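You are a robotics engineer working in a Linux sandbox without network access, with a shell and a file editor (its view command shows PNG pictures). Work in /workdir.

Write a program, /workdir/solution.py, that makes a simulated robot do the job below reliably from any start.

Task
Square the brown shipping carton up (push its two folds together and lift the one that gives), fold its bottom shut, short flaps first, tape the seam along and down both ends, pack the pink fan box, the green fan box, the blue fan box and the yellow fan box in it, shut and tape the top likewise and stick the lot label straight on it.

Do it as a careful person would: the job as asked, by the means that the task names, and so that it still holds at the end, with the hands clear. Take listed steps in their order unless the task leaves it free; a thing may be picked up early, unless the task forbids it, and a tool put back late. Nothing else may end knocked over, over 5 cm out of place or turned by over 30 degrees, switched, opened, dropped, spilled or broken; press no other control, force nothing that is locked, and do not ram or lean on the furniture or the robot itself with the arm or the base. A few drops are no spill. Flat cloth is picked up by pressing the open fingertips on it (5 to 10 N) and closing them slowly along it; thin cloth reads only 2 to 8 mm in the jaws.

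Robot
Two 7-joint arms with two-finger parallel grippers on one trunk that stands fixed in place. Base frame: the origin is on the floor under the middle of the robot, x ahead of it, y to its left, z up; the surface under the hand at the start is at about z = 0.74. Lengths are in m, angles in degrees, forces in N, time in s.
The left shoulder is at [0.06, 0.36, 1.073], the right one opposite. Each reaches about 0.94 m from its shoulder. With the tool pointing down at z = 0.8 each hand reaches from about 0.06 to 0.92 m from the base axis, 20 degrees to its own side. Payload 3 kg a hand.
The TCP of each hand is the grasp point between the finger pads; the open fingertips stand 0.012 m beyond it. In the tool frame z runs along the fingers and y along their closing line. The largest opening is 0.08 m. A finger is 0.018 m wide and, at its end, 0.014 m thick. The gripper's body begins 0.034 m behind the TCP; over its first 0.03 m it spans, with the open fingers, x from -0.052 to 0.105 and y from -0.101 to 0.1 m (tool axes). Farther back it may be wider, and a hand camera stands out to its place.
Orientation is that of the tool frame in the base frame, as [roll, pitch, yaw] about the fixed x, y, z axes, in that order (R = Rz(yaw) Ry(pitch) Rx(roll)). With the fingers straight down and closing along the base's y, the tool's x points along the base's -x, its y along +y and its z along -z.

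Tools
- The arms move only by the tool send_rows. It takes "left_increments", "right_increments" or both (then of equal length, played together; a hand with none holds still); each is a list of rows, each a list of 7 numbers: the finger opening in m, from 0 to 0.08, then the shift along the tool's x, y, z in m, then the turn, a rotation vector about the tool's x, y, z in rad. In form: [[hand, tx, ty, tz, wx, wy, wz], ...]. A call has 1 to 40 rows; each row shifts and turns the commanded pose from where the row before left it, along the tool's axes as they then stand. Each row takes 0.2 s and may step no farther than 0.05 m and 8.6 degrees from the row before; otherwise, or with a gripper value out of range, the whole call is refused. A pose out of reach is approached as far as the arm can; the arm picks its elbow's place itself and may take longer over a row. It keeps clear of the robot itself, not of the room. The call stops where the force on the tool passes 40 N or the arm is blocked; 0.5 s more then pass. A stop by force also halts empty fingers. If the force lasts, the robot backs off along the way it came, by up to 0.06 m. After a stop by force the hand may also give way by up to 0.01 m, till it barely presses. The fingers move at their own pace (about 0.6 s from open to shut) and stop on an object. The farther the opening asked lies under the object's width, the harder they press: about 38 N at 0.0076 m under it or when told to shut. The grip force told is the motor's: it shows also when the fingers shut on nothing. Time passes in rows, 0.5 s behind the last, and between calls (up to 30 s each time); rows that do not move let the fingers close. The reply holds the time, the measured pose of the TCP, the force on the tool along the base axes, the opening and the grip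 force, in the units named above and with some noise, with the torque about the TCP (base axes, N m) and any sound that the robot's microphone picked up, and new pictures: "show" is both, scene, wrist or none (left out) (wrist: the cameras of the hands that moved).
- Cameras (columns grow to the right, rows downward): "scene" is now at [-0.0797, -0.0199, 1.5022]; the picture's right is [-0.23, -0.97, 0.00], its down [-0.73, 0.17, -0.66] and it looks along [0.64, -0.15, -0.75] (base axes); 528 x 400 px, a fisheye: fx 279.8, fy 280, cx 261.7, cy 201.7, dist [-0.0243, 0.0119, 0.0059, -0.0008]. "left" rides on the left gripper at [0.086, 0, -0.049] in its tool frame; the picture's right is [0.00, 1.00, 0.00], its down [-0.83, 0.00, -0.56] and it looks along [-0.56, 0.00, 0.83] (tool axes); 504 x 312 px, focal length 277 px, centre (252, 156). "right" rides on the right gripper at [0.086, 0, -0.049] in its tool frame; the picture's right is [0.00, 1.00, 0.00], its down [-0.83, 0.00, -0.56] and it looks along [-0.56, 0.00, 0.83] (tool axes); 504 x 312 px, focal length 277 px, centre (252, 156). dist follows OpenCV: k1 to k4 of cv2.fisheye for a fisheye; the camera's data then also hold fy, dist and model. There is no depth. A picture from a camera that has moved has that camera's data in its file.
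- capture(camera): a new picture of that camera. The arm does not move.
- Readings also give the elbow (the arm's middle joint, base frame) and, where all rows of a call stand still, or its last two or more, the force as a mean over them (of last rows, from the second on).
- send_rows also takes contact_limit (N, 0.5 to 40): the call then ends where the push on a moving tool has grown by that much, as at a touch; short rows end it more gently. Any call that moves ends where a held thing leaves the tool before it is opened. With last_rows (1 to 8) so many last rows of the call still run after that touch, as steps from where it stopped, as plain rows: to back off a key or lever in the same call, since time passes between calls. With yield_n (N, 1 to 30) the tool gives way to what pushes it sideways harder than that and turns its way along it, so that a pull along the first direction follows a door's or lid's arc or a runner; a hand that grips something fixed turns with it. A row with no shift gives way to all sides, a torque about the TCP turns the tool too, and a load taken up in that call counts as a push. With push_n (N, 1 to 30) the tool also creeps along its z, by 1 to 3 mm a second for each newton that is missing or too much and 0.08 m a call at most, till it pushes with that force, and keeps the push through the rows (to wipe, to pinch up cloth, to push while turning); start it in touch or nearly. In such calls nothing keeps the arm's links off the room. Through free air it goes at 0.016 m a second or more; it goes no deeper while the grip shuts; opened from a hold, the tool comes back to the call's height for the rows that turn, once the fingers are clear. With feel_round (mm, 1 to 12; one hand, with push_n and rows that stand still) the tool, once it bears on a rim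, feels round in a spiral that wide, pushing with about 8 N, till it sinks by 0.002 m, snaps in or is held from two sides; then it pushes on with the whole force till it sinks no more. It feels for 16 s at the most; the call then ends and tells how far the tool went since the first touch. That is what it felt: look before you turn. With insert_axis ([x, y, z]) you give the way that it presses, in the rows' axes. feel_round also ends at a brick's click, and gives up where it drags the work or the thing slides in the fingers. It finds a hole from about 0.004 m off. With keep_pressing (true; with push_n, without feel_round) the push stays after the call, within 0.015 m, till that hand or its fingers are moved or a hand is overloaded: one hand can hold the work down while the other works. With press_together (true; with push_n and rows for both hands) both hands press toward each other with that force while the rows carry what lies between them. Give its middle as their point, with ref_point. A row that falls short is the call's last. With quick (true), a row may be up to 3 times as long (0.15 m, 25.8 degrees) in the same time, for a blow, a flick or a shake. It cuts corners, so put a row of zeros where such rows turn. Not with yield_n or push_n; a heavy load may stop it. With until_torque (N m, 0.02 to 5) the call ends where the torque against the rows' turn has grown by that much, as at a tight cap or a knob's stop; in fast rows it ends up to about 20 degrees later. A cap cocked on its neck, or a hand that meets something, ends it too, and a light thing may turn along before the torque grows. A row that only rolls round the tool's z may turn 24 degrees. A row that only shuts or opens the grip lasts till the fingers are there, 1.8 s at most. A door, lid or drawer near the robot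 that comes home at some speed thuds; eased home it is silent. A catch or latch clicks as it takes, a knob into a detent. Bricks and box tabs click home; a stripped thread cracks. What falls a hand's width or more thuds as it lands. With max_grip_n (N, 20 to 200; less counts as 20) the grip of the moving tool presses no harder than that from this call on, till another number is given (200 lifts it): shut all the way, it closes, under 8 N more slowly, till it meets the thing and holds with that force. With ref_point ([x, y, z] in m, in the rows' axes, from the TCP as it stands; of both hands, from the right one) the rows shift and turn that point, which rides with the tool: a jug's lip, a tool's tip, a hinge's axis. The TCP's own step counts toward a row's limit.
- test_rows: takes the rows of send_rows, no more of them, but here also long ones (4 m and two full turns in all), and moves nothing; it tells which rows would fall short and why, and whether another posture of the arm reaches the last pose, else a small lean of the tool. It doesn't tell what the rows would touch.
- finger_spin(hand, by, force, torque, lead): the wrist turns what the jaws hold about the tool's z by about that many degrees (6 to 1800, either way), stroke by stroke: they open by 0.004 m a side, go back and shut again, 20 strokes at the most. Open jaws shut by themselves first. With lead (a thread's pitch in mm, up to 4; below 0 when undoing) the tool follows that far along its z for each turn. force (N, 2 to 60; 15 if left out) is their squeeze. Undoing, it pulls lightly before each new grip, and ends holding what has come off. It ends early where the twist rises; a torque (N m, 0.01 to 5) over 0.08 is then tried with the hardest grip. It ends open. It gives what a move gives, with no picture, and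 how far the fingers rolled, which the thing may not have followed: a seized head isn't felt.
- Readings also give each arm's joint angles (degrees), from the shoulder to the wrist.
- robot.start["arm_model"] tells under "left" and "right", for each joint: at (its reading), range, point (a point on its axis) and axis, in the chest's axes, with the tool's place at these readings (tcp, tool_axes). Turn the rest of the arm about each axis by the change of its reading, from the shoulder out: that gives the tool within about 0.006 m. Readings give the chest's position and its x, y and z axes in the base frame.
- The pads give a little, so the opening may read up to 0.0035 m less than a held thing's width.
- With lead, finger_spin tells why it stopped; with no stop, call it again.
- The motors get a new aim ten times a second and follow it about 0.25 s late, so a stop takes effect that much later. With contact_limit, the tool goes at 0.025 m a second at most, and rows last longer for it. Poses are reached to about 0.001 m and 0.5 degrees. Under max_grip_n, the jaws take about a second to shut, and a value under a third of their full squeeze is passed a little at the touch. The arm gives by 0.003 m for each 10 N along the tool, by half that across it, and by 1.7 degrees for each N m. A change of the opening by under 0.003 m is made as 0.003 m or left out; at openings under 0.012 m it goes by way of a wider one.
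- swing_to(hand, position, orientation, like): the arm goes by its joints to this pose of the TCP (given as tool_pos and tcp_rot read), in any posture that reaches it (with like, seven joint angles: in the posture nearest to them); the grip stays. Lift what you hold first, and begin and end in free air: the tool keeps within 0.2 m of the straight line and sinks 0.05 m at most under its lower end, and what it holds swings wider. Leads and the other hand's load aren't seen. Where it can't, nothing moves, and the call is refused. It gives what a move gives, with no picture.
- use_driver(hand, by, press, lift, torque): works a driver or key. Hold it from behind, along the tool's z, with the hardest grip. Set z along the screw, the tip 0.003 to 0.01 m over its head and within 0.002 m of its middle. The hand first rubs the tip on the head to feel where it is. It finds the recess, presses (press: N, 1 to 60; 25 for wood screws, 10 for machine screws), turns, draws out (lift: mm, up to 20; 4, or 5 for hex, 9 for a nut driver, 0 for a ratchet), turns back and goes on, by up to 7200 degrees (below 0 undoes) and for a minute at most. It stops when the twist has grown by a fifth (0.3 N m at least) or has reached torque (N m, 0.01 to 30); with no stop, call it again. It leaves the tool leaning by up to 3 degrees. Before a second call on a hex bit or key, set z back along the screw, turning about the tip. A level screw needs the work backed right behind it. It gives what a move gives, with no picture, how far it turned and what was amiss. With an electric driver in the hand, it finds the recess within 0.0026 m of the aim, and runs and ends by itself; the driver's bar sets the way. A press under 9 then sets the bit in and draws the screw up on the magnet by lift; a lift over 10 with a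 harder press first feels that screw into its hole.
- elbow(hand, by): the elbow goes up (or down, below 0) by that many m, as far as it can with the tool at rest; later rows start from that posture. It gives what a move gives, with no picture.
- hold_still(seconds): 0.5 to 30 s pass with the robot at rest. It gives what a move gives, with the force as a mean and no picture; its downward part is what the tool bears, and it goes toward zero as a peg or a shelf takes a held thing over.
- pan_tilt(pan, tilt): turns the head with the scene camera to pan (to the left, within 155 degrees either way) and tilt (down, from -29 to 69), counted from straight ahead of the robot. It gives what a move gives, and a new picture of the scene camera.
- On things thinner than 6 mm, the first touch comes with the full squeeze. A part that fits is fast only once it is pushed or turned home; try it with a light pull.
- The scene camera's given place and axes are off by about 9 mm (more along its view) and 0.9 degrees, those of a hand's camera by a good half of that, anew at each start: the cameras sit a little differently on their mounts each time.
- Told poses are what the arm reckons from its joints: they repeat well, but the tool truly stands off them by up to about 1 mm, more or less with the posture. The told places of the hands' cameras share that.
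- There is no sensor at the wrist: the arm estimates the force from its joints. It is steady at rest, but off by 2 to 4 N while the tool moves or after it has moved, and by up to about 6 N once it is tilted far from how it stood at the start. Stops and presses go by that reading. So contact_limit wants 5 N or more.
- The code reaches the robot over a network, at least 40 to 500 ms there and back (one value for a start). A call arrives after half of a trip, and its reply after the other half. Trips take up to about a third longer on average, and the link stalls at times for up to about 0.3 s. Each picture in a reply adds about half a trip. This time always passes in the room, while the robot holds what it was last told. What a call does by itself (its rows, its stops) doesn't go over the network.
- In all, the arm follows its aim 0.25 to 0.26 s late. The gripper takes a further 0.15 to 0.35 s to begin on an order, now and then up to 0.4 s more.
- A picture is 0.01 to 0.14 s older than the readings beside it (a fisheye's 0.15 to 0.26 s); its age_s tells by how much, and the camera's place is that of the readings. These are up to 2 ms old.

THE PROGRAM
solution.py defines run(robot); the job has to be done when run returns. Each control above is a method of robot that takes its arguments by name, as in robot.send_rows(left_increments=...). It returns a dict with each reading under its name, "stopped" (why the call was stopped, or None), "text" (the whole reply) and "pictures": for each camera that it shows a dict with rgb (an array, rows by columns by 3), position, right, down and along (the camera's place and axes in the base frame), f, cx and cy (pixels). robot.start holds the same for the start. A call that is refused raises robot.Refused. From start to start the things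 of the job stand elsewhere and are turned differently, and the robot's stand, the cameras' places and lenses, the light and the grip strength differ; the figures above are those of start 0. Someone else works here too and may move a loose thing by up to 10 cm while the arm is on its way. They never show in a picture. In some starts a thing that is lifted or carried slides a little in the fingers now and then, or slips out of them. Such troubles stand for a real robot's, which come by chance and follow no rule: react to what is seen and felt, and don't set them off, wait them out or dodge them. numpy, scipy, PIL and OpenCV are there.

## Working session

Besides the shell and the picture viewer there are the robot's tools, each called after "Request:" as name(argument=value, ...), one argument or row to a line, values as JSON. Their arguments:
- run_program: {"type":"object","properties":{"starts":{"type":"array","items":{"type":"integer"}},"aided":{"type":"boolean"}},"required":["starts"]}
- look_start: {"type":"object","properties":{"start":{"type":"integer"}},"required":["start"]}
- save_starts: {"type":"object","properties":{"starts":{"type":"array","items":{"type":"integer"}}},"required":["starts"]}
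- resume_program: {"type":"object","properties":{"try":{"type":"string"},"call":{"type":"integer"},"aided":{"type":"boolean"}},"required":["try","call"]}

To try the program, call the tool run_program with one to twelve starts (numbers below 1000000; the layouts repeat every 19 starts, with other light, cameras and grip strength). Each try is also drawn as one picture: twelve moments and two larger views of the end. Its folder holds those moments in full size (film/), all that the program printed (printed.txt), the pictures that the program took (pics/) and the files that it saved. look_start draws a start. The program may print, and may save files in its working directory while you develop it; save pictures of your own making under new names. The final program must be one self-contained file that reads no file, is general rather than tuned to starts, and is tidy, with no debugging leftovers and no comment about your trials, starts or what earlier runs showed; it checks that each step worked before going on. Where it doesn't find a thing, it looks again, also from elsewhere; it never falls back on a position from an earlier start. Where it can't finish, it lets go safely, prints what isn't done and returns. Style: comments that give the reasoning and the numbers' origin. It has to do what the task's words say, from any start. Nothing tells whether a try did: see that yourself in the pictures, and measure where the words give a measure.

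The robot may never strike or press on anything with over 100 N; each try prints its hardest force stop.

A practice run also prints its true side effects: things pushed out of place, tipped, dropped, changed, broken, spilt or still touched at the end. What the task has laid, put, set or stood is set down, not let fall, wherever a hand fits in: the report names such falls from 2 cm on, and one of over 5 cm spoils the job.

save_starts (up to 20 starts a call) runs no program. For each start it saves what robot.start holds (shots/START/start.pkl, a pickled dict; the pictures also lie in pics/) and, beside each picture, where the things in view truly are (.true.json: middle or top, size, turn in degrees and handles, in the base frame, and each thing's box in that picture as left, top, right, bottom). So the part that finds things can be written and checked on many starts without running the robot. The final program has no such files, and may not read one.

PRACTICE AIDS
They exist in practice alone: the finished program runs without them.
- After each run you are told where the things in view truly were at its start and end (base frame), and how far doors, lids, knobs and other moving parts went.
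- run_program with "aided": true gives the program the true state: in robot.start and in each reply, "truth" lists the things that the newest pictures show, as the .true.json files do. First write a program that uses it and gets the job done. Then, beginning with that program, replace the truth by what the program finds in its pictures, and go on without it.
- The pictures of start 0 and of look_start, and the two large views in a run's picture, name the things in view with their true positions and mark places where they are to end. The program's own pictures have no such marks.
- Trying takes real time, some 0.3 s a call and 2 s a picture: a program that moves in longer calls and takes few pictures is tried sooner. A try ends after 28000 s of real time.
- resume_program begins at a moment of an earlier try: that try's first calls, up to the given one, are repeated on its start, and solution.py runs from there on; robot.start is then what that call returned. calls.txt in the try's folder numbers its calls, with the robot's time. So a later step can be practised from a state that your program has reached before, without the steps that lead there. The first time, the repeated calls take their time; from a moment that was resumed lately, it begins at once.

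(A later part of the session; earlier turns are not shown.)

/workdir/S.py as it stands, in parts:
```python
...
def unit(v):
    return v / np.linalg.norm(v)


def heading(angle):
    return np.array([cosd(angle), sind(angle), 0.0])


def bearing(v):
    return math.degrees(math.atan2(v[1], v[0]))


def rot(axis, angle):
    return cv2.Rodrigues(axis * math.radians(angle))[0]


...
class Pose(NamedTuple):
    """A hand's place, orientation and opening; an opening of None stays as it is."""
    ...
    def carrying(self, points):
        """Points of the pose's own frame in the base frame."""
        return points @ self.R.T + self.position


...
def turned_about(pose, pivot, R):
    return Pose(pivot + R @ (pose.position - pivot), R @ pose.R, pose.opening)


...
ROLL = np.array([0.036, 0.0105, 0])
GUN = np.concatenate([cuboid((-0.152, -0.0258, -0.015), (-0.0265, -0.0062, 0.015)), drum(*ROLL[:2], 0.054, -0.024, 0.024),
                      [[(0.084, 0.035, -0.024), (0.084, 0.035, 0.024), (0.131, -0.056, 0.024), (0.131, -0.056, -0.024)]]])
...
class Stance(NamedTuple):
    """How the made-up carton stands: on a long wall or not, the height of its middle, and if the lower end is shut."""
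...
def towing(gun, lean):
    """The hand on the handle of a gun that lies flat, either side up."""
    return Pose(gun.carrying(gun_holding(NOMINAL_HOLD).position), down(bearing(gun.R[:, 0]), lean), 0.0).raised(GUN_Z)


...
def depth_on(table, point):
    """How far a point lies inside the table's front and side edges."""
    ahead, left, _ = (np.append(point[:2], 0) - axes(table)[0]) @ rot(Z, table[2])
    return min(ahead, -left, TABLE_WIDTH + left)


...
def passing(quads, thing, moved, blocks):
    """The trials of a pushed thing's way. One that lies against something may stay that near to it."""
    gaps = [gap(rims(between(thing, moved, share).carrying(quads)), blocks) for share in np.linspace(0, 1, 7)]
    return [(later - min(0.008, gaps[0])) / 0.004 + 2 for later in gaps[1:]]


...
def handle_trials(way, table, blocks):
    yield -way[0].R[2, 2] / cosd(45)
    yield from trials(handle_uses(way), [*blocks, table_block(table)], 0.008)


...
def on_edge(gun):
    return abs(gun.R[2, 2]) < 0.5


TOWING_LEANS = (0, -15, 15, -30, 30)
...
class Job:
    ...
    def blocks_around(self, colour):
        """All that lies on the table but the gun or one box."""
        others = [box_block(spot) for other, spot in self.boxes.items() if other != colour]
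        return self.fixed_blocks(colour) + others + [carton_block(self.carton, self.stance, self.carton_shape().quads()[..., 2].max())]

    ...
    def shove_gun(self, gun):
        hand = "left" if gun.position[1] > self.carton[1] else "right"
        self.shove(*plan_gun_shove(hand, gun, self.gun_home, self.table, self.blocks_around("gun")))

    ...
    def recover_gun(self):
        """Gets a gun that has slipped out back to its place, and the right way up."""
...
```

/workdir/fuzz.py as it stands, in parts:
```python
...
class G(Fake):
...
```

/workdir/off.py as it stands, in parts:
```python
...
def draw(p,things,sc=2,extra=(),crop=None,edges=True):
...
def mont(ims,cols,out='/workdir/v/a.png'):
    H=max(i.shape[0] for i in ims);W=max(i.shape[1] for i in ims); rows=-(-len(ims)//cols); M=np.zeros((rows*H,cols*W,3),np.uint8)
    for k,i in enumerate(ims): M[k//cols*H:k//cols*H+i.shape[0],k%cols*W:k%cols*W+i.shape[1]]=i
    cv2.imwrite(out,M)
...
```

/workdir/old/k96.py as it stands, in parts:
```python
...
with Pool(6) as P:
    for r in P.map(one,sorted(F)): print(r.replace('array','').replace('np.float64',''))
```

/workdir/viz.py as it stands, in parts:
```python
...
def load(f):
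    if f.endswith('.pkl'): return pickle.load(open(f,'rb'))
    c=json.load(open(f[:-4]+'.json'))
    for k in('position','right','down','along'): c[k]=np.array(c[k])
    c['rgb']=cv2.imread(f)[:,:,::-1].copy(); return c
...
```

```bash
cd /workdir && cat dbg.py | cut -c1-260; sed -n 223,283p src/g_job.py
```

```text
# ---- development only
import sys, pickle, os, base64, traceback, time
np.set_printoptions(precision=4, suppress=True, linewidth=200)
_log = None
def LOG(*a):
    print(*a, file=_log, flush=True)
_n = [0]
def _wrap(cls, name):
    def deco(f):
        orig = getattr(cls, name); setattr(cls, name, lambda self, *a, **k: f(orig, self, *a, **k))
    return deco
def _truth(rig):
    t = rig.readings.get('truth') or []
    return {x['name']: x for x in (t['things'] if isinstance(t, dict) else t)}
_T = {}; _P = [0]
@_wrap(Rig, 'picture')
def _(orig, self, name):
    p = orig(self, name); R = self.readings
    tag = f"p{_n[0]:03d}_{name}"; _n[0] += 1
    pickle.dump(dict(name=name, data=p.data, joints={h: self.joints(h) for h in HANDS}, opening={h: self.opening(h) for h in HANDS},
                     pose={h: tuple(self.pose(h)) for h in HANDS}, truth=R.get('truth'), clock=R['clock'],
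                     cams={n: (c.cast, c.error.copy()) for n, c in self.cameras.items()}), open(tag + '.pkl', 'wb'))
    _P[0] = self.pose('right'); p.tag = tag; _T.update(_truth(self))
    return p
@_wrap(Rig, 'call')
def _(orig, self, control, **k):
    try: r = orig(self, control, **k)
    except Refused as e:
        LOG('  REFUSED', control, e); raise
    if control != 'capture':
        fr = [f for f in traceback.extract_stack() if f.name not in ('_', '<lambda>', '<genexpr>', 'move', 'go', 'swing', 'call', 'grip', 'wait')][-2:]
        hs = [h for h in HANDS if h + '_increments' in k or k.get('hand') == h or control == 'hold_still']
        LOG(f"  {r['clock']:.1f} {control[:5]} {fr[0].name}>{fr[1].name}:{fr[1].lineno}", *[f"{h[0].upper()} {np.round(r[h + '_tool_pos'], 3)} F{np.round(r[h + '_contact_force']).astype(int)} o{r[h + '_opening']:.3f} J{np.round(r[h + '_joint angles']).astype(i
            str(r.get('heard', ''))[:90], ('G%.0f' % r[hs[0] + '_finger_force']) if hs and 'max_grip_n' in k else '', 'STOP ' + r['stopped'] if r['stopped'] else '', *[f'SHORT {key} {r[key]}' for key in r if 'out of reach' in key])
        if control == 'swing_to':
            h = k['hand']; d = np.linalg.norm(r[h + '_elbow'] - arm_points(h, k["like"])[0]); u = unlike(self.joints(h), np.array(k['like']))
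            if d > 0.04 or u > 30: LOG('     ODD elbow', round(d, 2), 'unlike', round(u), 'like', np.round(k['like']).astype(int))
        if SNAP and any(w in fr[0].name + fr[1].name for w in SNAP):
            keep = dict(self.readings); c = self.robot.capture(camera='scene'); t = {x['name']: x for x in c.get('truth') or []}; self.readings = keep
            cv2.imwrite(f"s{r['clock']:06.1f}.png", c['pictures']['scene']['rgb'][:, :, ::-1]); T = t.get('brown shipping carton', {})
            LOG('     SNAP', T.get('centre'), T.get('yaw'), *[f"{''.join(w[0] for w in n[22:].split())}={x['now']:.0f}" for n, x in sorted(t.items()) if 'now' in x and n.split()[-1] == 'flap' and n.split()[3] in ('front', 'back') and x['now'] > 10 and abs(x['n
    return r
SNAP = ()
_fit = fit
def fit(things, pictures, *a, **k):
    _fit(things, pictures, *a, **k)
    for t in things:
        name = {'card': 'brown shipping carton', 'gun': 'red tape gun', 'white': 'lot label'}.get(t.colour, t.colour + ' fan box'); T = _T.get(name, {})
        extra = ' '.join(f"{''.join(w[0] for w in n[22:].split())}={x['now']}" for n, x in sorted(_T.items()) if 'now' in x and t.colour == 'card')
        if t.colour == 'gun' and len(t.values) == 3 and t.spread[0] > 1 and T:
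            P = _P[0]; c, h = (np.array(T['centre']) - P.position) @ P.R, (np.array(T['handles'][0]) - P.position) @ P.R
            a = math.degrees(math.atan2((c - h)[2], -(c - h)[0])); m = -(rot(Y, -a) @ down(0) @ c)
            extra = f'TRUEHOLD {a:.1f} {m[0]:.4f} {m[2]:.4f}'
        LOG('FIT', t.colour, [getattr(p, 'tag', '')[:6] for p in pictures][:3], t.values.round(4), f'm{t.match:.2f} n{t.evidence}', '| true', T.get('centre'), T.get('yaw'), T.get('tilt'), extra)
@_wrap(Job, 'let_go')
def _(orig, self):
    LOG('LETGO', traceback.format_exc().strip().splitlines()[-1][-200:], [f'{f.name}:{f.lineno}' for f in traceback.extract_tb(sys.exc_info()[2])][1:4]); orig(self)
def run(robot):
    global _log
    _log = open('log.txt', 'w')
    job = Job(robot); steps = job.steps(); first = 0
    if RESUME:
        first, state, cams, aims = pickle.loads(base64.b64decode(RESUME))
        job.__dict__.update(state); job.gun_home = job.gun if job.gun_home is None else job.gun_home; job.stance = job.stance and Stance(*job.stance)
        for n, (cast, error) in cams.items(): job.rig.cameras[n].cast, job.rig.cameras[n].error = cast, error
        for h in HANDS: job.rig.aim[h] = job.rig.aim[h].opened(aims[h])
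    for i, (name, step) in enumerate(steps):
        if i < first: continue
        pickle.dump((job.rig.readings['clock'], (i, {k: tuple(v) if isinstance(v, Stance) else v for k, v in job.__dict__.items() if k not in ("rig", "pictures", "put_back")}, {n: (c.cast, c.error) for n, c in job.rig.cameras.items()}, {h: job.rig.aim[h].openi
        if i >= UNTIL: break
        LOG('STEP', i, name, job.rig.readings['clock'], 'cpu', round(time.process_time()), 'carton', job.carton, 'work', job.work)
        try: job.attempt(step) if hasattr(job, 'attempt') else step()
        except Trouble as e:
            LOG('TROUBLE', e); print('TROUBLE in', i, name, ':', e)
            return
    print('all steps done', job.rig.readings['clock'])
def TRUE_ROLLER(job, spot, tag=''):
    rig = job.rig; keep = dict(rig.readings); c = rig.robot.capture(camera='scene'); t = {x['name']: x for x in c.get('truth') or []}
    cv2.imwrite(f"s{keep['clock']:06.1f}.png", c['pictures']['scene']['rgb'][:, :, ::-1])
    if 'red tape gun' not in t: t.update({x['name']: x for x in rig.robot.capture(camera='right').get('truth') or []})
    if 'red tape gun' not in t: return LOG('   gun not seen')
    g = t['red tape gun']; m, e, f = axes(spot, LEVELS[job.stance][2]); C, H = np.array(g['centre']), np.array(g['handles'][0])
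    d = C - H; a = math.degrees(math.atan2(d[2], d @ e)) - 10.66; u, v = e * cosd(a) + Z * sind(a), -e * sind(a) + Z * cosd(a)
    side = (d @ f) / 0.093; r = C + 0.1415 * u - 0.0505 * v + f * side * 0.1415 - m; T = t.get('brown shipping carton', {})
    LOG(f'     ROLLER {tag} along {r @ e:.4f} h {r[2]:.4f} across {r @ f:.4f} lean {a + 90:.1f} side {math.degrees(side):.0f}', T.get('centre'), T.get('yaw'), T.get('tilt'))
def TRUE_CARTON(job, tag=''):
    rig = job.rig; c = rig.robot.capture(camera='scene'); t = {x['name']: x for x in c.get('truth') or []}
    cv2.imwrite(f"s{rig.readings['clock']:06.1f}.png", c['pictures']['scene']['rgb'][:, :, ::-1])
    T = t.get('brown shipping carton')
    if not T: return LOG('   not seen')
    m, e, f = axes(job.carton); d = np.array(T['centre']) - m; off = d @ f
    LOG(f"     CARTON {tag} along {d @ e:.4f} across {off - np.sign(off) * 0.0868:.4f} z {d[2]} yaw {wrap(T['yaw'] - job.carton[2], 180):.1f} tilt {T['tilt']}",
        *[f"{''.join(w[0] for w in n[22:].split())}={x['now']:.1f}" for n, x in sorted(t.items()) if 'now' in x and n.split()[-1] == 'flap' and n.split()[3] in ('front', 'back')])

def TRUE_SPOT(job):
    rig = job.rig; c = rig.robot.capture(camera='scene'); t = {x['name']: x for x in c.get('truth') or []}
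    T = t['brown shipping carton']; yaw = job.carton[2] + wrap(T['yaw'] - job.carton[2], 180)
    s = np.array([*T['centre'][:2], yaw]); m, e, f = axes(s)
    sg = np.sign((np.array(T['centre'][:2]) - job.carton[:2]) @ f[:2])
    s[:2] -= f[:2] * sg * 0.0868
    return s
_ffg = find_fallen_gun
def find_fallen_gun(pictures, roll):
    T = _T.get('red tape gun', {})
    try: g = _ffg(pictures, roll)
    except Trouble: LOG('FALLEN not found', roll, T.get('centre')); raise
    LOG('FALLEN', [p.tag for p in pictures][:1], g.position.round(3), 'handle', g.carrying(np.array([-0.0915, -0.0172, 0])).round(3), 'z', g.R[:, 2].round(2), '| true', T.get('centre'), T.get('handles'), T.get('yaw'), T.get('tilt'))
    return g
_pd = plan_shove
def plan_shove(*a):
    h, p, s = _pd(*a); LOG('DRAW', h, p.position.round(3), p.R[:, 2].round(2), s.round(2)); return h, p, s
_pr = plan_righting
def plan_righting(*a):
    w = _pr(*a); LOG('RIGHT', w[0].position.round(3), w[0].R[:, 2].round(2), w[0].R[:, 0].round(2)); return w
_pm = plan_making_way
def plan_making_way(*a):
    r = _pm(*a); LOG('MAKEWAY', r); return r

_pt = plan_towing
def plan_towing(*a):
    w = _pt(*a); LOG('TOW', w[0].position.round(3), w[7].position.round(3), w[0].R[:, 2].round(2)); return w
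    def blocks_around(self, colour):
        """All that lies on the table but the gun or one box."""
        others = [box_block(spot) for other, spot in self.boxes.items() if other != colour]
        return self.fixed_blocks(colour) + others + [carton_block(self.carton, self.stance, self.carton_shape().quads()[..., 2].max())]

    def pick_box(self, colour, choose):
        """Grips a fan box as `choose(spot)` says, looking at it from above and again just before the fingers go round it."""
        rig = self.rig
        for _ in range(6):
            grip = choose(self.boxes[colour])
            self.fly(left=on_box(self.boxes[colour], grip).raised(0.9))
            for z, look in ((0.9, self.refit), (0.815, self.still_there)):
                spot = self.boxes[colour]
                rig.move(left=[on_box(spot, grip).raised(rig.aim["left"].position[2]), on_box(spot, grip).raised(z)])
                box = lying(colour, FAN_BOX, spot)
                seen = look(box, "left", "scene")
                self.boxes[colour] = aligned((box if seen else self.locate_box(colour)).spot, spot)
                if not seen or apart(self.boxes[colour], spot) > 0.012:
                    break
            else:
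                pose = on_box(self.boxes[colour], grip)
                with contextlib.suppress(Touched):
                    rig.move(left=[pose.raised(0.81), pose], step=0.005, contact_limit=10)
                    if 0.033 < rig.grip("left", 0, 20) < 0.049:  # the box is 0.045 wide, or 0.038 on its side
                        self.put_back = partial(self.return_box, self.boxes[colour], grip)
                        return grip
                    rig.grip("left", pose.opening)
        raise Trouble(f"the {colour} fan box could not be picked up")

    def carry_box(self, pose):
        rig = self.rig
        if rig.aim["left"].position[2] < 0.87:
            rig.move(left=rig.aim["left"].raised(0.87), step=0.02)
        self.carry("left", pose)
        if rig.opening("left") < 0.03:
            raise Dropped("the box has slipped out")

    def set_box_down(self, spot, grip):
        pose = on_box(spot, grip)
        self.carry_box(pose.raised(0.87))
        self.rig.move(left=pose.opened(0).raised(0.83))
        with contextlib.suppress(Touched):  # a box that has slid in the fingers meets the table sooner
            self.rig.move(left=pose.opened(0), step=0.005, contact_limit=8)
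        self.rig.grip("left", pose.opening)
        self.put_back = None
        self.rise("left")

    def return_box(self, spot, grip):
        """From anywhere, the carton included."""
        if self.rig.opening("left") > 0.03:
            self.rise("left", to=1.0)
            self.set_box_down(spot, grip)

    def shove(self, hand, pose, shift):
        rig = self.rig
        self.fly(**{hand: [within_reach(hand, pose.moved(Z * 0.12)), pose.moved(Z * 0.05)]})
        with contextlib.suppress(Touched):
            rig.move(**{hand: pose}, step=0.004, contact_limit=10)
            rig.move(**{hand: pose.moved(shift)}, step=0.004, contact_limit=25)
        rig.move(**{hand: rig.aim[hand].moved(Z * 0.005 - 0.015 * unit(shift))}, step=0.005)
```

```bash
cd /workdir && sed -n 1,60p dry.py | cut -c1-220; grep -n "^ROLL\|^GUN\|^def depth_on" -A3 src/*.py | cut -c1-200; sed -n '/^def find_gun_part/,/^def bare_parts/p' src/d_things.py; grep -n "def without_tape" -A14 src/d_things.py
```

```text
"""kinematic dry run of the whole job: dry.py [rounds] [perturb] [layouts...]"""
import S, sys, glob, re, pickle, collections, time, traceback
from S import *
np.set_printoptions(precision=3, suppress=True, linewidth=200)
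F={}
for f in sorted(glob.glob('runs/1[0-9][0-9]_*/state1.pkl')): F[int(re.search(r'start(\d+)',f)[1])%19]=f
SKIP=('move','fly','glide','rise','carry','grip','<lambda>','swing','carry_box','park','<dictcomp>')
class FR:
    def __init__(s,job):
        s.job=job; s.aim={h:PARK[h].opened(0.08) for h in HANDS}; s.readings={'heard':'rip','right_finger_force':30}; s.rec={}; s.f=0; s.q={h:joints_for(h,PARK[h]) for h in HANDS}; s.o={h:0.08 for h in HANDS}
    def who(s):
        f=sys._getframe(2); soft=False
        while f.f_code.co_name in SKIP: soft|=f.f_code.co_name in('glide',); f=f.f_back
        return f'{f.f_code.co_name}:{f.f_lineno}',soft
    def move(s,left=None,right=None,**k):
        who,soft=s.who()
        for h,path in zip(HANDS,(left,right)):
            if path is None: continue
            for p in [path] if isinstance(path,Pose) else path:
                q,m=posture(h,p.position,p.R)
                if not soft and m<s.rec.get((who,h),(99,))[0]: s.rec[who,h]=(m,p.position)
                if q is None:
                    if soft: raise FellShort(who)
                else: s.q[h]=q
                s.aim[h]=p if p.opening is not None else p.opened(s.aim[h].opening)
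    def swing(s,h,pose,like): s.aim[h]=pose.opened(s.aim[h].opening); s.q[h]=like; return True
    def pose(s,h): return s.aim[h]
    def opening(s,h): return max(s.aim[h].opening,0.044 if h=='left' else 0.022)
    def joints(s,h): return s.q[h]
    def force(s,h): s.f+=1; return heading(s.job.carton[2])*s.f*SIDE[h]*10
    def wait(s,t): pass
    def lift_elbow(s,h): pass
    def picture(s,n): return None
    def grip(s,h,o,force=200): s.aim[h]=s.aim[h].opened(o); return s.opening(h)
def fakefit(things,*a,**k):
    for t in things:
        t.match,t.evidence=(0,0) if sys._getframe(1).f_code.co_name=='lay_label' else (1,100)
S.fit=fakefit; S.search=lambda *a,**k:None
_ps=S.plan_shove
def ps(hand,thing,pushes,*a):
    r=_ps(hand,thing,pushes,*a); sh=r[2]-0.01*unit(r[2])
    S.LAST=thing,min(pushes,key=lambda p:np.linalg.norm((p[1].carrying((p[0]-thing.position)@thing.R)-p[0]-sh)[:2]))[1]; return r
S.plan_shove=ps
class Fake(Job):
    def __init__(s,k,seed,P):
        r=s.r=np.random.default_rng(seed*100+k); s.P=P
        d=pickle.load(open(F[k],'rb'))[1][1]; s.__dict__.update(d); s.put_back=None; s.pictures=[]; s.out=[]
        g=np.append(r.uniform(-1,1,2)*0.015*P,0); n=lambda a,b:np.array([*r.uniform(-a,a,2),r.uniform(-b,b)])*P
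        s.table=s.table+g+n(0.005,0.5); s.leaflet=s.leaflet+g; s.label=s.label+g+n(0.01,10); s.gun=s.gun_home=s.gun+g+n(0.015,10); s.carton=s.carton+g+n(0.005,3)
        s.boxes={c:b+g for c,b in s.boxes.items()}; s.rig=FR(s); s.bare=0; s.last=None
        s.moved=r.choice(BOX_COLOURS) if P else None
        S.bare_parts=s.bare_parts
    def bare_parts(s,*a): s.bare^=1; return {'right end','seam'} if s.bare else set()
    def refit(s,t,*a,**k): t.match,t.evidence=1,100; return True
    def measure(s):
        views={hand: within_reach(hand, watching(side, s.carton, 0.87)) for hand, side in SIDE.items()}; s.fly(**views)
        if s.stance and s.stance!=TUBE and sys._getframe(1).f_code.co_name in('unclasp','tape','fold_short_top_flaps'):
            s.carton=s.carton+[*s.r.uniform(-0.011,0.011,2),s.r.uniform(-3,2)]
    def locate_boxes(s): pass
    def pick_box(s,c,choose):
src/d_things.py:26:ROLL = np.array([0.036, 0.0105, 0])
src/d_things.py:27:GUN = np.concatenate([cuboid((-0.152, -0.0258, -0.015), (-0.0265, -0.0062, 0.015)), drum(*ROLL[:2], 0.054, -0.024, 0.024),
src/d_things.py-28-                      [[(0.084, 0.035, -0.024), (0.084, 0.035, 0.024), (0.131, -0.056, 0.024), (0.131, -0.056, -0.024)]]])
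src/d_things.py:29:GUN_Z = 0.769
src/d_things.py-30-# Handle and hub are red. The steel side plate, which the gun lies on, hides most of the roll from below.
src/d_things.py-31-HUB = drum(*ROLL[:2], 0.035, 0.024, 0.024)[24::2]
src/d_things.py-32-PLATE = np.array([[(-0.038, -0.033, -0.029), (-0.038, 0.022, -0.029), (0.068, 0.022, -0.029), (0.15, -0.055, -0.029)]])
--
src/e_poses.py:8:GUN_CLEAR_Z = 1.28  # the gun hangs 0.27 under its hand
src/e_poses.py-9-PARK = {"left": Pose(np.array([0.40, 0.40, 1.14]), down(-50)), "right": Pose(np.array([0.36, -0.58, 1.16]), down(40))}
src/e_poses.py-10-
src/e_poses.py-11-
--
src/f_plan.py:99:def depth_on(table, point):
src/f_plan.py-100-    """How far a point lies inside the table's front and side edges."""
src/f_plan.py-101-    ahead, left, _ = (np.append(point[:2], 0) - axes(table)[0]) @ rot(Z, table[2])
src/f_plan.py-102-    return min(ahead, -left, TABLE_WIDTH + left)
def find_gun_part(pictures, table):
    """The point over the table that most pictures show amid the gun's colour."""
    points = np.array([grid(table, np.arange(0, 0.6, 0.012), np.arange(-TABLE_WIDTH, 0, 0.012), z) for z in np.arange(GUN_Z, 1, 0.015)])
    votes = sum(picture.sample(cv2.blur(np.float32(picture.mask("gun") * picture.clear), (21, 21)), points) for picture in pictures)
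    return points.reshape(-1, 3)[votes.argmax()]


def find_fallen_gun(pictures, part):
    """The gun's frame, whichever way up it has landed, from a point on the roll or the handle."""
    def turned(angles):
        return rot(Z, angles[0]) @ rot(Y, angles[1]) @ rot(X, angles[2])

    def gun_frame(values):
        return Pose(values[:3] - turned(values[3:]) @ ROLL, turned(values[3:]), 0.0)

    def gains(picture):
        coloured, red = picture.mask("gun"), picture.mask("red")
        miss = np.where(picture.mask("card"), -0.1, -0.6)  # the carton may hide a part
        layers = np.where(coloured, 1 - 0.8 * red, miss), np.where(coloured, 0.2 + 0.8 * red, miss), -0.6 * coloured
        return [np.float32(layer * picture.clear) for layer in layers]

    def score(values):
        """The gun's parts are painted over each other as they are seen."""
        gun, total = gun_frame(values), 0
        for picture, (orange, red, steel) in views:
            from_below = (picture.data["position"] - gun.position) @ gun.R[:, 2] < 0
            red_parts = np.concatenate([GUN[:6], HUB * [1, 1, -1 if from_below else 1]])
            seen = np.zeros_like(red)
            for gain, quads in [(orange, GUN[6:]), (red, red_parts), (steel, PLATE)][:2 + from_below]:
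                cv2.copyTo(gain, picture.silhouette(gun.carrying(quads)), seen)
            total += seen.sum()
        return total

    def guesses(attitude):
        anchors = itertools.product(range(0, 360, 15), ((0, 0, 0), (0, 0.035, 0), (-0.1, -0.026, 0), (-0.15, -0.026, 0)))
        return [np.append(part - turned((turn, *attitude)) @ anchor, (turn, *attitude)) for turn, anchor in anchors]

    views = [(picture, gains(picture)) for picture in pictures]
    steps, attitudes = (0.015, 0.015, 0.015, 12, 15, 20), itertools.product((-10, 45), (0, 90, 180, 270))
    best = climb(score, [climb(score, guesses(attitude), steps) for attitude in attitudes], np.divide(steps, 2))
    area = sum(np.sum(picture.silhouette(gun_frame(best).carrying(GUN)) * picture.clear) for picture in pictures)
    if score(best) <= 0.18 * area:  # rightly placed it scores 0.27 to 0.85 a pixel, else under 0.1
        raise Trouble("the tape gun was not found")
    return gun_frame(best)


def find_label(picture, table):
    """The white label is told from other white things by the dark feeder that it lies on."""
    inner = np.array([*place([0.05, -0.03, 0], table)[:2], table[2]])
    feeder = find(lying("dark", FEEDER), picture, inner, 0.012, 0.79, range(0, 360, 30), depth=0.5)
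    middle = place([0.03, 0, 0], feeder.spot)
    near = middle + Z * LABEL_Z + [heading(a) * 0.11 for a in range(0, 360, 20)]
    labels = [lying("white", LABEL) for _ in range(4)]
    for label, angle in zip(labels, (0, 45, 90, -45)):  # a crosswise shape covers nearly as much white, so the edges decide
        search(label, [picture], [(middle[0] + dx, middle[1], angle) for dx in (-0.03, 0)], steps=(0.01, 0.01, 8), rim=near)
        fit([label], [picture])
    label = max(labels, key=lambda label: label.match)
    label.values[2] = wrap(label.values[2], 180)  # a feeder offers the loose end to the worker
    return label


def find_leaflet(picture, table):
    leaflet = lying("white", LEAFLET)
    board = cv2.morphologyEx(np.uint8(picture.mask("white")), cv2.MORPH_CLOSE, np.ones((11, 11), np.uint8))
    guesses = grid(table, np.arange(0.3, 0.6, 0.05), np.arange(-1.1, -0.1, 0.06), 0).reshape(-1, 3) + [0, 0, table[2]]
    search(leaflet, [picture], guesses, steps=(0.02, 0.02, 4), mask=board)
    return leaflet


def find_flat_carton(picture, table):
    return find(lying("card", FLAT_CARTON), picture, table, 0.11, 0.75, range(0, 180, 15), depth=0.45)


def crease_side(spot, pictures):
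    """+1 if the dark crease on top of the flat carton lies on the side of its heading, else -1."""
    contrast = {1: 0.0, -1: 0.0}
    for picture, side in itertools.product(pictures, contrast):
        points = grid(spot, side * CREASE + np.arange(-0.014, 0.0141, 0.001), np.arange(-0.12, 0.12, 0.005), 0.753)
        seen = picture.sample(picture.clear * picture.mask("card"), points[[0, -1]]).min(0) > 0.9
        if seen.sum() > 10:
            profile = picture.sample(picture.bright, points)[:, seen].mean(1)
            contrast[side] += 1 - profile.min() / np.median(profile)
    return max(contrast, key=contrast.get)


def bare_parts(spot, top, leg, pictures):
148:def without_tape(pictures, spot, top):
149-    """The tape on the carton is as orange as the gun's roll, so all but red is hidden along it."""
150-    band = place(SHUT_CARTON * [1, 0.4, 1] + Z * top, spot)
151-    for picture in pictures:
152-        picture.clear[(picture.silhouette(band) > 0) & ~picture.mask("red")] = 0
153-    return pictures
154-
155-
156-def find_gun_part(pictures, table):
157-    """The point over the table that most pictures show amid the gun's colour."""
158-    points = np.array([grid(table, np.arange(0, 0.6, 0.012), np.arange(-TABLE_WIDTH, 0, 0.012), z) for z in np.arange(GUN_Z, 1, 0.015)])
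159-    votes = sum(picture.sample(cv2.blur(np.float32(picture.mask("gun") * picture.clear), (21, 21)), points) for picture in pictures)
160-    return points.reshape(-1, 3)[votes.argmax()]
161-
162-
```

```bash
cd /workdir && cat > k142.py <<'E'
from fuzz import *
import fuzz
def fallen(run,n=-1):
    L=[l for l in open(f'runs/{run}/log.txt') if l.startswith('FALLEN [')][n]
    v=[np.array(x.split(),float) for x in re.findall(r'\[([-\d. e]+)\]',L.split('|')[0])]
    c,h,z=v[:3]; z=unit(z); d=unit(c-h); d=unit(d-z*(d@z)); x=rot(z,-10.65)@d
    return Pose(c,np.column_stack([x,np.cross(z,x),z]),0.0)
def mk(run,carton=None,n=-1):
    k=int(run.split('start')[1])%19; j=G(k,0,0); d=pickle.load(open(f'runs/{run}/state5.pkl','rb'))[1][1]; j.__dict__.update(d); j.stance=Stance(*j.stance)
    if carton is not None: j.carton=np.array(carton)
    j.out=[]; j.gun_out=True; j.g=fallen(run,n)
    S.find_gun_part=lambda *a: j.g.position; S.find_fallen_gun=lambda *a: j.g
    return j
if __name__=='__main__':
  for run in sys.argv[1:]:
    j=mk(run); g=j.g; print(run,'table',j.table,'carton',j.carton,'home',j.gun_home,'gun',g.position,'x',g.R[:,0],'z',g.R[:,2],'depth',depth_on(j.table,g.carrying(ROLL)))
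    if on_edge(g):
        roll=g.carrying(ROLL)
        for angle in bearing(g.R[:, 2]) + np.array([180, 0]):
            m=turned_about(g, roll - Z * 0.054 + heading(angle) * 0.027, rot(heading(angle + 90), 90)); b=j.blocks_around('gun')
            print('  ',m.position,np.round(passing(GUN,g,m,b),1),(depth_on(j.table, m.carrying(ROLL)) - 0.03) / 0.04,[round(min(handle_trials([towing(m,l)],j.table,b)),1) for l in TOWING_LEANS])
    try: j.recover_gun()
    except Trouble as e: j.out.append(f'TROUBLE {e}')
    print('  ',j.out)
E
python k142.py 142_start173 142_start170 142_start168 142_start171 | sed 's/np.float64//g'
```

```text
142_start173 table [0.465 0.33  0.5  ] carton [ 0.585 -0.179 90.097] home [ 0.692 -0.673 18.325] gun [ 0.547 -0.391  0.788] x [ 0.833 -0.272  0.482] z [ 0.31   0.951 -0.   ] depth 0.11026020105746
   [ 0.524 -0.46   0.769] [14.1 15.  16.3 18.  20.3 23.4] 1.361539622658091 [(0.4), (0.5), (-1.2), (1.2), 0.1]
   [ 0.57  -0.322  0.769] [10.6  4.8 -0.9 -3.  -6.  -7.9] 2.651470430214906 [(0.6), (-4.3), (-4.4), (-5.9), -1.9]
   ['carry45[-0.    0.07  0.  ]', 'shover>[ 0.52 -0.46]-47', 'tow']
142_start170 table [0.464 0.432 0.5  ] carton [ 0.605 -0.157 84.103] home [ 0.694 -0.549 18.739] gun [ 0.522 -0.439  0.784] x [ 0.819 -0.083  0.568] z [ 0.1    0.995 -0.   ] depth 0.08552779051879539
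   [ 0.515 -0.508  0.769] [35.6 36.5 38.2 40.6 42.2 44.9] 1.167110864164946 [(1.3), (1.4), 0.7, (1.2), -2.0]
   [ 0.529 -0.37   0.769] [24.7 15.2  7.   0.6 -3.9 -6.2] 1.6092786617748263 [(1.2), (1.4), 1.0, (1.2), -1.1]
   ['TROUBLE there is no room for the fingers at the tape gun']
142_start168 table [0.32 0.38 0.  ] carton [ 0.437 -0.2   89.686] home [ 0.503 -0.542  8.937] gun [ 0.504 -0.531  0.767] x [0.999 0.024 0.048] z [ 0.05  -0.09  -0.995] depth 0.22015223198739065
   ['tow', 'lift']
142_start171 table [0.418 0.286 0.   ] carton [ 0.574 -0.178 79.347] home [ 0.74  -0.71   6.577] gun [ 0.758 -0.364  0.791] x [ 0.15  -0.944 -0.294] z [ 0.211  0.321 -0.923] depth 0.33524163735955004
   ['TROUBLE there is no room for the fingers at the tape gun']
```

```bash
cd /workdir && cat > k143.py <<'E'
from k142 import *
j=mk('142_start170'); g=j.g; print(j.flaps,j.stance, j.boxes)
_b=S.best_of
def bo(c,t,what,least=0.0):
    c=list(c)
    if what=='the fingers':
        for x in c[:20]: print(x[0].position,x[0].R[:,0],x[0].R[:,2],np.round(list(t(x)),1))
    return _b(c,t,what,least)
S.best_of=bo
try: j.shove_gun(g)
except Trouble as e: print(e)
E
python k143.py
```

```text
[90.    46.97  87.973 48.772] Stance(on_wall=False, height=0.8765, shut=False) {'pink': array([0.751, 0.379, 0.837]), 'green': array([0.572, 0.186, 0.389]), 'blue': array([  0.603,   0.326, -25.619]), 'yellow': array([  0.813,   0.268, -41.748])}
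[ 0.567 -0.351  0.846] [0.1   0.995 0.   ] [-0. -0. -1.] [ 1.  -4.6 -4.6  3.4  4.8]
[ 0.572 -0.295  0.846] [-0.1   -0.995  0.   ] [ 0.  0. -1.] [ 1.  -4.5 -4.5  3.1  4.6]
[ 0.571 -0.303  0.846] [-0.995  0.1    0.   ] [ 0. -0. -1.] [ 1.  -9.6 -7.2 -1.6  4.7]
[ 0.571 -0.303  0.846] [ 0.995 -0.1    0.   ] [-0.  0. -1.] [ 1.  -9.6 -7.2 -1.6  4. ]
[ 0.564 -0.379  0.848] [ 0.094  0.935 -0.342] [-0.034 -0.34  -0.94 ] [ 1.  -2.7 -2.7 -0.8  4. ]
[ 0.574 -0.283  0.848] [-0.094 -0.935 -0.342] [ 0.034  0.34  -0.94 ] [ 1.  -3.2 -3.2  4.9  5. ]
[ 0.575 -0.308  0.848] [-0.935  0.094 -0.342] [ 0.34  -0.034 -0.94 ] [ 1.  -9.1 -7.7 -1.1  2.7]
[ 0.567 -0.303  0.848] [ 0.935 -0.094 -0.342] [-0.34   0.034 -0.94 ] [ 1.  -9.7 -7.9 -1.6  3.6]
[ 0.569 -0.331  0.848] [0.094 0.935 0.342] [ 0.034  0.34  -0.94 ] [ 1.  -4.3 -4.3  3.7  5.2]
[ 0.568 -0.339  0.848] [-0.094 -0.935  0.342] [-0.034 -0.34  -0.94 ] [ 1.  -4.6 -2.8  2.7  5. ]
[ 0.567 -0.303  0.848] [-0.935  0.094  0.342] [-0.34   0.034 -0.94 ] [ 1.  -9.7 -7.9 -1.6  6.5]
[ 0.575 -0.308  0.848] [ 0.935 -0.094  0.342] [ 0.34  -0.034 -0.94 ] [ 1.  -9.1 -7.7 -1.1  3.7]
[ 0.562 -0.394  0.849] [ 0.077  0.762 -0.643] [-0.065 -0.64  -0.766] [ 1.  -5.1 -2.2 -4.3  0.3]
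[ 0.574 -0.28   0.849] [-0.077 -0.762 -0.643] [ 0.065  0.64  -0.766] [ 1.  -1.1 -1.1  5.4  5.6]
[ 0.569 -0.315  0.849] [-0.762  0.077 -0.643] [ 0.64  -0.065 -0.766] [ 1.  -8.1 -7.2 -0.5  3.3]
[ 0.572 -0.303  0.849] [ 0.762 -0.077 -0.643] [-0.64   0.065 -0.766] [ 1.  -9.7 -9.5 -1.6  3.6]
[ 0.57  -0.32   0.849] [0.077 0.762 0.643] [ 0.065  0.64  -0.766] [ 1.  -1.9 -1.7  5.6  5.9]
[ 0.562 -0.394  0.849] [-0.077 -0.762  0.643] [-0.065 -0.64  -0.766] [ 1.  -4.6 -1.7  0.1  5.4]
[ 0.572 -0.303  0.849] [-0.762  0.077  0.643] [-0.64   0.065 -0.766] [ 1.  -9.7 -9.5 -1.6  6.5]
[ 0.569 -0.315  0.849] [ 0.762 -0.077  0.643] [ 0.64  -0.065 -0.766] [ 1.  -8.1 -7.2 -0.1  3.3]
there is no room for the fingers
```

```bash
cd /workdir && n=$(grep -n "^RIGHT" runs/142_start168/log.txt | tail -3 | head -1 | cut -d: -f1); grep -n "^RIGHT\|^TOW\|^DROP" runs/142_start168/log.txt | cut -c1-120; n=$(grep -n "^RIGHT \[ 0.38" runs/142_start168/log.txt | head -1 | cut -d: -f1); sed -n "$n,+14p" runs/142_start168/log.txt | cut -c1-250
```

```text
375:DROP 0 approach 706.4 work [ 0.43 -0.2  90.  ]
493:TOW [ 0.37  -0.371  0.769] [ 0.35  -0.464  0.769] [-0.09  0.24 -0.97]
553:TOW [ 0.37  -0.371  0.769] [ 0.35  -0.464  0.769] [-0.09  0.24 -0.97]
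603:DROP 1 approach 1176.1 work [ 0.43 -0.2  90.  ]
681:TOW [ 0.366 -0.608  0.769] [ 0.374 -0.593  0.769] [ 0.  0. -1.]
731:DROP 2 retreat 1434.6 work [ 0.43 -0.2  90.  ]
804:TOW [ 0.388 -0.468  0.769] [ 0.354 -0.543  0.769] [-0.  0. -1.]
850:RIGHT [ 0.38  -0.514  0.762] [ 0.22  0.01 -0.98] [0.98 0.03 0.22]
905:TOW [ 0.382 -0.497  0.769] [ 0.379 -0.521  0.769] [ 0. -0. -1.]
950:TOW [ 0.376 -0.518  0.769] [ 0.376 -0.531  0.769] [ 0.  0. -1.]
1005:TOW [ 0.379 -0.497  0.769] [ 0.377 -0.521  0.769] [ 0. -0. -1.]
1050:RIGHT [ 0.378 -0.518  0.762] [ 0.22  0.01 -0.98] [0.98 0.03 0.22]
1093:TOW [ 0.381 -0.497  0.769] [ 0.378 -0.521  0.769] [ 0. -0. -1.]
1138:RIGHT [ 0.376 -0.519  0.762] [ 0.22  0.01 -0.98] [0.98 0.03 0.22]
1181:TOW [ 0.379 -0.497  0.769] [ 0.377 -0.521  0.769] [ 0. -0. -1.]
1226:TOW [ 0.376 -0.522  0.769] [ 0.376 -0.533  0.769] [ 0.  0. -1.]
1269:TOW [ 0.38  -0.495  0.769] [ 0.377 -0.52   0.769] [ 0. -0. -1.]
1314:TOW [ 0.377 -0.513  0.769] [ 0.376 -0.529  0.769] [ 0.  0. -1.]
1369:TOW [ 0.38  -0.495  0.769] [ 0.377 -0.52   0.769] [ 0. -0. -1.]
1414:TOW [ 0.375 -0.517  0.769] [ 0.375 -0.531  0.769] [ 0.  0. -1.]
1457:TOW [ 0.38  -0.497  0.769] [ 0.377 -0.52   0.769] [ 0. -0. -1.]
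1502:TOW [ 0.376 -0.519  0.769] [ 0.376 -0.532  0.769] [ 0.  0. -1.]
1545:TOW [ 0.378 -0.499  0.769] [ 0.376 -0.522  0.769] [ 0. -0. -1.]
1590:TOW [ 0.376 -0.518  0.769] [ 0.376 -0.531  0.769] [ 0.  0. -1.]
1633:TOW [ 0.379 -0.497  0.769] [ 0.377 -0.521  0.769] [ 0. -0. -1.]
1678:TOW [ 0.378 -0.518  0.769] [ 0.377 -0.531  0.769] [ 0.  0. -1.]
RIGHT [ 0.38  -0.514  0.762] [ 0.22  0.01 -0.98] [0.98 0.03 0.22]
  1700.6 swing lift_gun>fly:1746 R [ 0.363 -0.513  1.1  ] F[-1  0  2] o0.080 J[  31  -73  -48  154  -47   79 -169]   
  1706.6 send_ lift_gun>fly:1748 R [ 0.362 -0.514  0.839] F[1 0 1] o0.050 J[  49   -9  -91  171  -34    0 -189]   
  1709.7 send_ take_gun>grip_handle:2239 R [ 0.373 -0.513  0.789] F[-1  1  1] o0.050 J[ 124  -15 -156  168   -5  -12 -210]   STOP stopped in row 12 (right hand): the force on the tool passed its limit at 41 N (the readings are from after the stop); t
LETGO un_path>.Trouble: a move ended early (stopped in row 12 (right hand): the force on the tool passed its limit at 41 N (the readings are from after the stop); the commanded pose is now the measured one) ['rec:2819', 'recover_gun:2327', 'fetch_gun
  1711.2 send_ attempt>let_go:1776 R [ 0.367 -0.514  0.828] F[ 1 -1  1] o0.050 J[  76   -7 -115  170  -28   -3 -193]   
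  1714.0 send_ rise>glide:1732 R [ 0.366 -0.514  1.1  ] F[-1  0  0] o0.050 J[  16  -59  -39  156  -34   67 -180]   
  1717.4 swing park>fly:1746 R [ 0.36 -0.58  1.16] F[0 1 1] o0.050 J[-32 -34  -4 138  -2  76 -74]   
  1718.3 send_ park>fly:1748 R [ 0.36 -0.58  1.16] F[0 1 1] o0.050 J[-32 -34  -4 138  -2  76 -74]   
  1720.3 swing measure>fly:1746 L [0.417 0.13  1.146] F[ 0 -1  0] o0.080 J[ 34 -27  -3 136   6  66 -54]   
  1723.3 swing measure>fly:1746 R [ 0.462 -0.247  1.146] F[-1  0  1] o0.050 J[ 13 -26  -1 134   8  71 -87]   
  1724.7 send_ measure>fly:1748 L [0.416 0.13  1.146] F[1 0 1] o0.080 J[ 34 -27  -3 137   6  66 -54] R [ 0.462 -0.246  1.145] F[-2  0  2] o0.080 J[ 13 -26   0 134   8  71 -87]   
FIT card ['p213_s', 'p214_l', 'p215_r'] [ 0.4399 -0.0616 97.0055  3.6246 95.56   41.9039 95.1104 45.69  ] m0.75 n595 | true [0.353, -0.066, 0.876] -83.0 90 bbf=44.8 btf=1.3 bw=92.3 fbf=39.9 ftf=1.0 lbf=91.3 ltf=0.4 lw=87.7 rbf=90.8 rtf=-0.1 rw=87.7
  1726.8 swing measure>fly:1746 L [0.416 0.127 1.146] F[0 1 1] o0.080 J[ 34 -27  -2 136   6  66 -54]   
  1728.5 swing measure>fly:1746 R [ 0.463 -0.25   1.145] F[-2 -1  2] o0.080 J[ 13 -26  -1 134   8  71 -87]   
```

```bash
cd /workdir && grep -n "^FALLEN\|^DROP" runs/142_start153/log.txt | cut -c1-200 | tail -8; n=$(grep -n "^FALLEN not" runs/142_start153/log.txt | head -1 | cut -d: -f1); head -$n runs/142_start153/log.txt | grep "^FIT" | tail -6 | cut -c1-150; ls runs/142_start153 | grep -c "^p"
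```

```text
186:DROP 0 approach 309.0 work [ 0.4894 -0.16   80.    ]
257:FALLEN not found [ 0.549  -0.3452  0.889 ] [0.581, -0.237, 0.789]
304:FALLEN not found [ 0.549  -0.3452  0.889 ] [0.581, -0.237, 0.789]
351:FALLEN not found [ 0.549  -0.3452  0.889 ] [0.581, -0.237, 0.789]
398:FALLEN not found [ 0.549  -0.3452  0.889 ] [0.581, -0.237, 0.789]
FIT gun ['p038_l'] [82.966  -0.1293  0.0012] m0.72 n144 | true [0.625, -0.447, 0.942] 34.0 69 TRUEHOLD 83.2 -0.1292 0.0019
FIT card ['p039_s', 'p040_l', 'p041_r'] [ 0.4767 -0.1534 75.6727  2.1883 87.7843 47.8608 95.2093 47.8581] m0.74 n548 | true [0.393, -0.129, 0.876] -10
FIT pink ['p042_s'] [ 0.3603  0.1395 90.6024] m0.85 n52 | true [0.361, 0.141, 0.759] 90.0 0 
FIT green ['p042_s'] [0.4494 0.2888 0.6311] m0.79 n45 | true [0.451, 0.289, 0.759] 0.0 0 
FIT blue ['p042_s'] [ 0.5229  0.1968 20.8822] m1.00 n98 | true [0.525, 0.198, 0.759] 21.0 0 
FIT yellow ['p042_s'] [ 0.7195  0.1273 36.0151] m0.81 n48 | true [0.72, 0.128, 0.759] -143.0 0 
110
```

```bash
cd /workdir && python - <<'E'
from off import *
ps=load('142_start153',*range(43,54))
mont([draw(p,[],0.95) for p in ps],4)
E
grep -h "STOP\|SHORT" runs/142_start168/log.txt | cut -c1-200 | head -20; sed -n '/^def postures/,/^def arm_spheres/p' src/a_base.py
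```

```text
  674.9 elbow reach_long_flaps>lift_elbow:630 R [ 0.555 -0.228  0.999] F[-1  1  3] o0.060 J[  10    0    0  129   20   54 -182]    SHORT right hand out of reach, approached as far as the arm can row 1
  1239.3 send_ pick_gun>take_gun:2248 R [ 0.459 -0.568  0.942] F[1 0 1] o0.017 J[-31  -6   3 149   8  33 -44]   STOP stopped in row 20 (right hand): the held thing left the tool; the commanded pose is
  1709.7 send_ take_gun>grip_handle:2239 R [ 0.373 -0.513  0.789] F[-1  1  1] o0.050 J[ 124  -15 -156  168   -5  -12 -210]   STOP stopped in row 12 (right hand): the force on the tool passed its limit
  1918.1 send_ tow_gun>grip_handle:2239 R [ 0.375 -0.517  0.789] F[0 1 1] o0.050 J[-49  12  16 162 -24   8 -10]   STOP stopped in row 14 (right hand): the force on the tool passed its limit at 40 N (t
  2121.9 send_ take_gun>grip_handle:2239 R [ 0.369 -0.519  0.789] F[-2 -1  4] o0.050 J[ 122  -15 -156  168   -8  -12 -209]   STOP stopped in row 12 (right hand): the force on the tool changed by as mu
  2317.8 send_ take_gun>grip_handle:2239 R [ 0.371 -0.518  0.789] F[-2  2  4] o0.050 J[ 121  -15 -156  168   -9  -12 -209]   STOP stopped in row 12 (right hand): the force on the tool changed by as mu
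  2511.0 send_ tow_gun>grip_handle:2239 R [ 0.376 -0.522  0.789] F[-3  0  4] o0.050 J[-44  11  12 162 -19   7 -17]   STOP stopped in row 14 (right hand): the force on the tool changed by as much as wa
  2701.5 send_ tow_gun>grip_handle:2239 R [ 0.377 -0.512  0.788] F[-2  1  5] o0.050 J[-50  12  18 162 -25   8  -8]   STOP stopped in row 14 (right hand): the force on the tool passed its limit at 40 N
  2905.8 send_ tow_gun>grip_handle:2239 R [ 0.375 -0.517  0.789] F[-1  4  4] o0.050 J[-47  12  14 162 -23   7 -10]   STOP stopped in row 14 (right hand): the force on the tool changed by as much as wa
  3098.2 send_ tow_gun>grip_handle:2239 R [ 0.376 -0.519  0.789] F[-2  2  4] o0.050 J[-46  12  14 162 -21   8 -13]   STOP stopped in row 14 (right hand): the force on the tool changed by as much as wa
  3289.7 send_ tow_gun>grip_handle:2239 R [ 0.376 -0.517  0.789] F[-1  2  2] o0.050 J[-46  12  14 162 -22   7 -12]   STOP stopped in row 14 (right hand): the force on the tool changed by as much as wa
  3477.9 send_ tow_gun>grip_handle:2239 R [ 0.377 -0.518  0.788] F[-1  1  4] o0.050 J[-49  12  16 162 -23   8 -11]   STOP stopped in row 14 (right hand): the force on the tool changed by as much as wa
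def postures(hand, position, R):
    """All joint angles that give a tool pose, the best first, each with its least distance from a limit.

    The last joint is swept through its range; the other six then follow in closed form.
    """
    def dot(a, b):
        return (a * b).sum(-1, keepdims=True)

    sign = -SIDE[hand]
    l1, l2 = math.hypot(UPPER_ARM, ELBOW_OFFSET), math.hypot(FOREARM, ELBOW_OFFSET)
    bend1, bend2 = math.atan2(ELBOW_OFFSET, UPPER_ARM), math.atan2(ELBOW_OFFSET, FOREARM)
    j7 = np.radians(np.tile(np.arange(-207, 119, 3.0), 2))[:, None]
    branch = np.repeat([1, -1], len(j7) // 2)[:, None]
    x6 = np.cos(j7) * R[:, 0] - sign * np.sin(j7) * R[:, 1]
    y6 = np.cross(R[:, 2], x6)
    reach = position - TOOL_LENGTH * R[:, 2] + WRIST_OFFSET * x6 - SHOULDER[hand]
    length = np.sqrt(dot(reach, reach))
    reach = reach / length
    with np.errstate(invalid="ignore", divide="ignore"):
        j4 = np.pi - np.arccos((l1 ** 2 + l2 ** 2 - length ** 2) / (2 * l1 * l2)) + bend1 + bend2
        slope = np.arccos((l2 ** 2 + length ** 2 - l1 ** 2) / (2 * l2 * length)) + bend2
        across = y6 - reach * dot(y6, reach)
        size = np.sqrt(dot(across, across))
        share = dot(reach, y6) / np.tan(slope) / size
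        to_elbow = (share * across + branch * np.sqrt(1 - share ** 2) * np.cross(reach, across)) / size
    z4, y4 = np.cos(slope) * reach - np.sin(slope) * to_elbow, np.cross(to_elbow, reach)
    x4 = np.cross(y4, z4)
    z3 = np.cos(j4) * z4 - np.sin(j4) * x4
    j1, j2 = np.arctan2(z3[:, 1:2], z3[:, :1]), np.arccos(np.clip(z3[:, 2:], -1, 1))
    j3 = np.arctan2(y4[:, 2:], -np.cross(y4, z3)[:, 2:])
    j5, j6 = np.arctan2(-dot(y6, x4), dot(y6, y4)), np.arctan2(-dot(z4, x6), dot(z4, R[:, 2]))
    back = np.pi * (abs(j3) > np.pi / 2)
    q = np.degrees(np.hstack([sign * wrap(j1 + back, 2 * np.pi), np.cos(back) * j2, sign * wrap(j3 + back, 2 * np.pi),
                              j4, sign * j5, j6, j7]))
    margin = np.minimum(q - LIMITS[:, 0], LIMITS[:, 1] - q).min(1)
    swivel = np.degrees(np.arcsin(np.minimum(abs(y4[:, 2]), 1)))
    good = np.flatnonzero((margin > 0) & (to_elbow[:, 2] > 0) & (swivel < 55))
    # An upright elbow keeps the arms apart and off the work; nearness to a limit weighs three times as much.
    order = good[np.argsort(swivel[good] + 3 * np.maximum(0, 30 - margin[good]))]
    return list(zip(q[order], margin[order]))


def unlike(joints, other):
    """How much two postures differ. The first and third joints count together: with the upper arm upright they are one."""
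    change = joints - other
    return abs(change[0] + change[2]) + abs(change[4:]).sum()


def posture(hand, position, R):
    return next(iter(postures(hand, position, R)), (None, -1))
```

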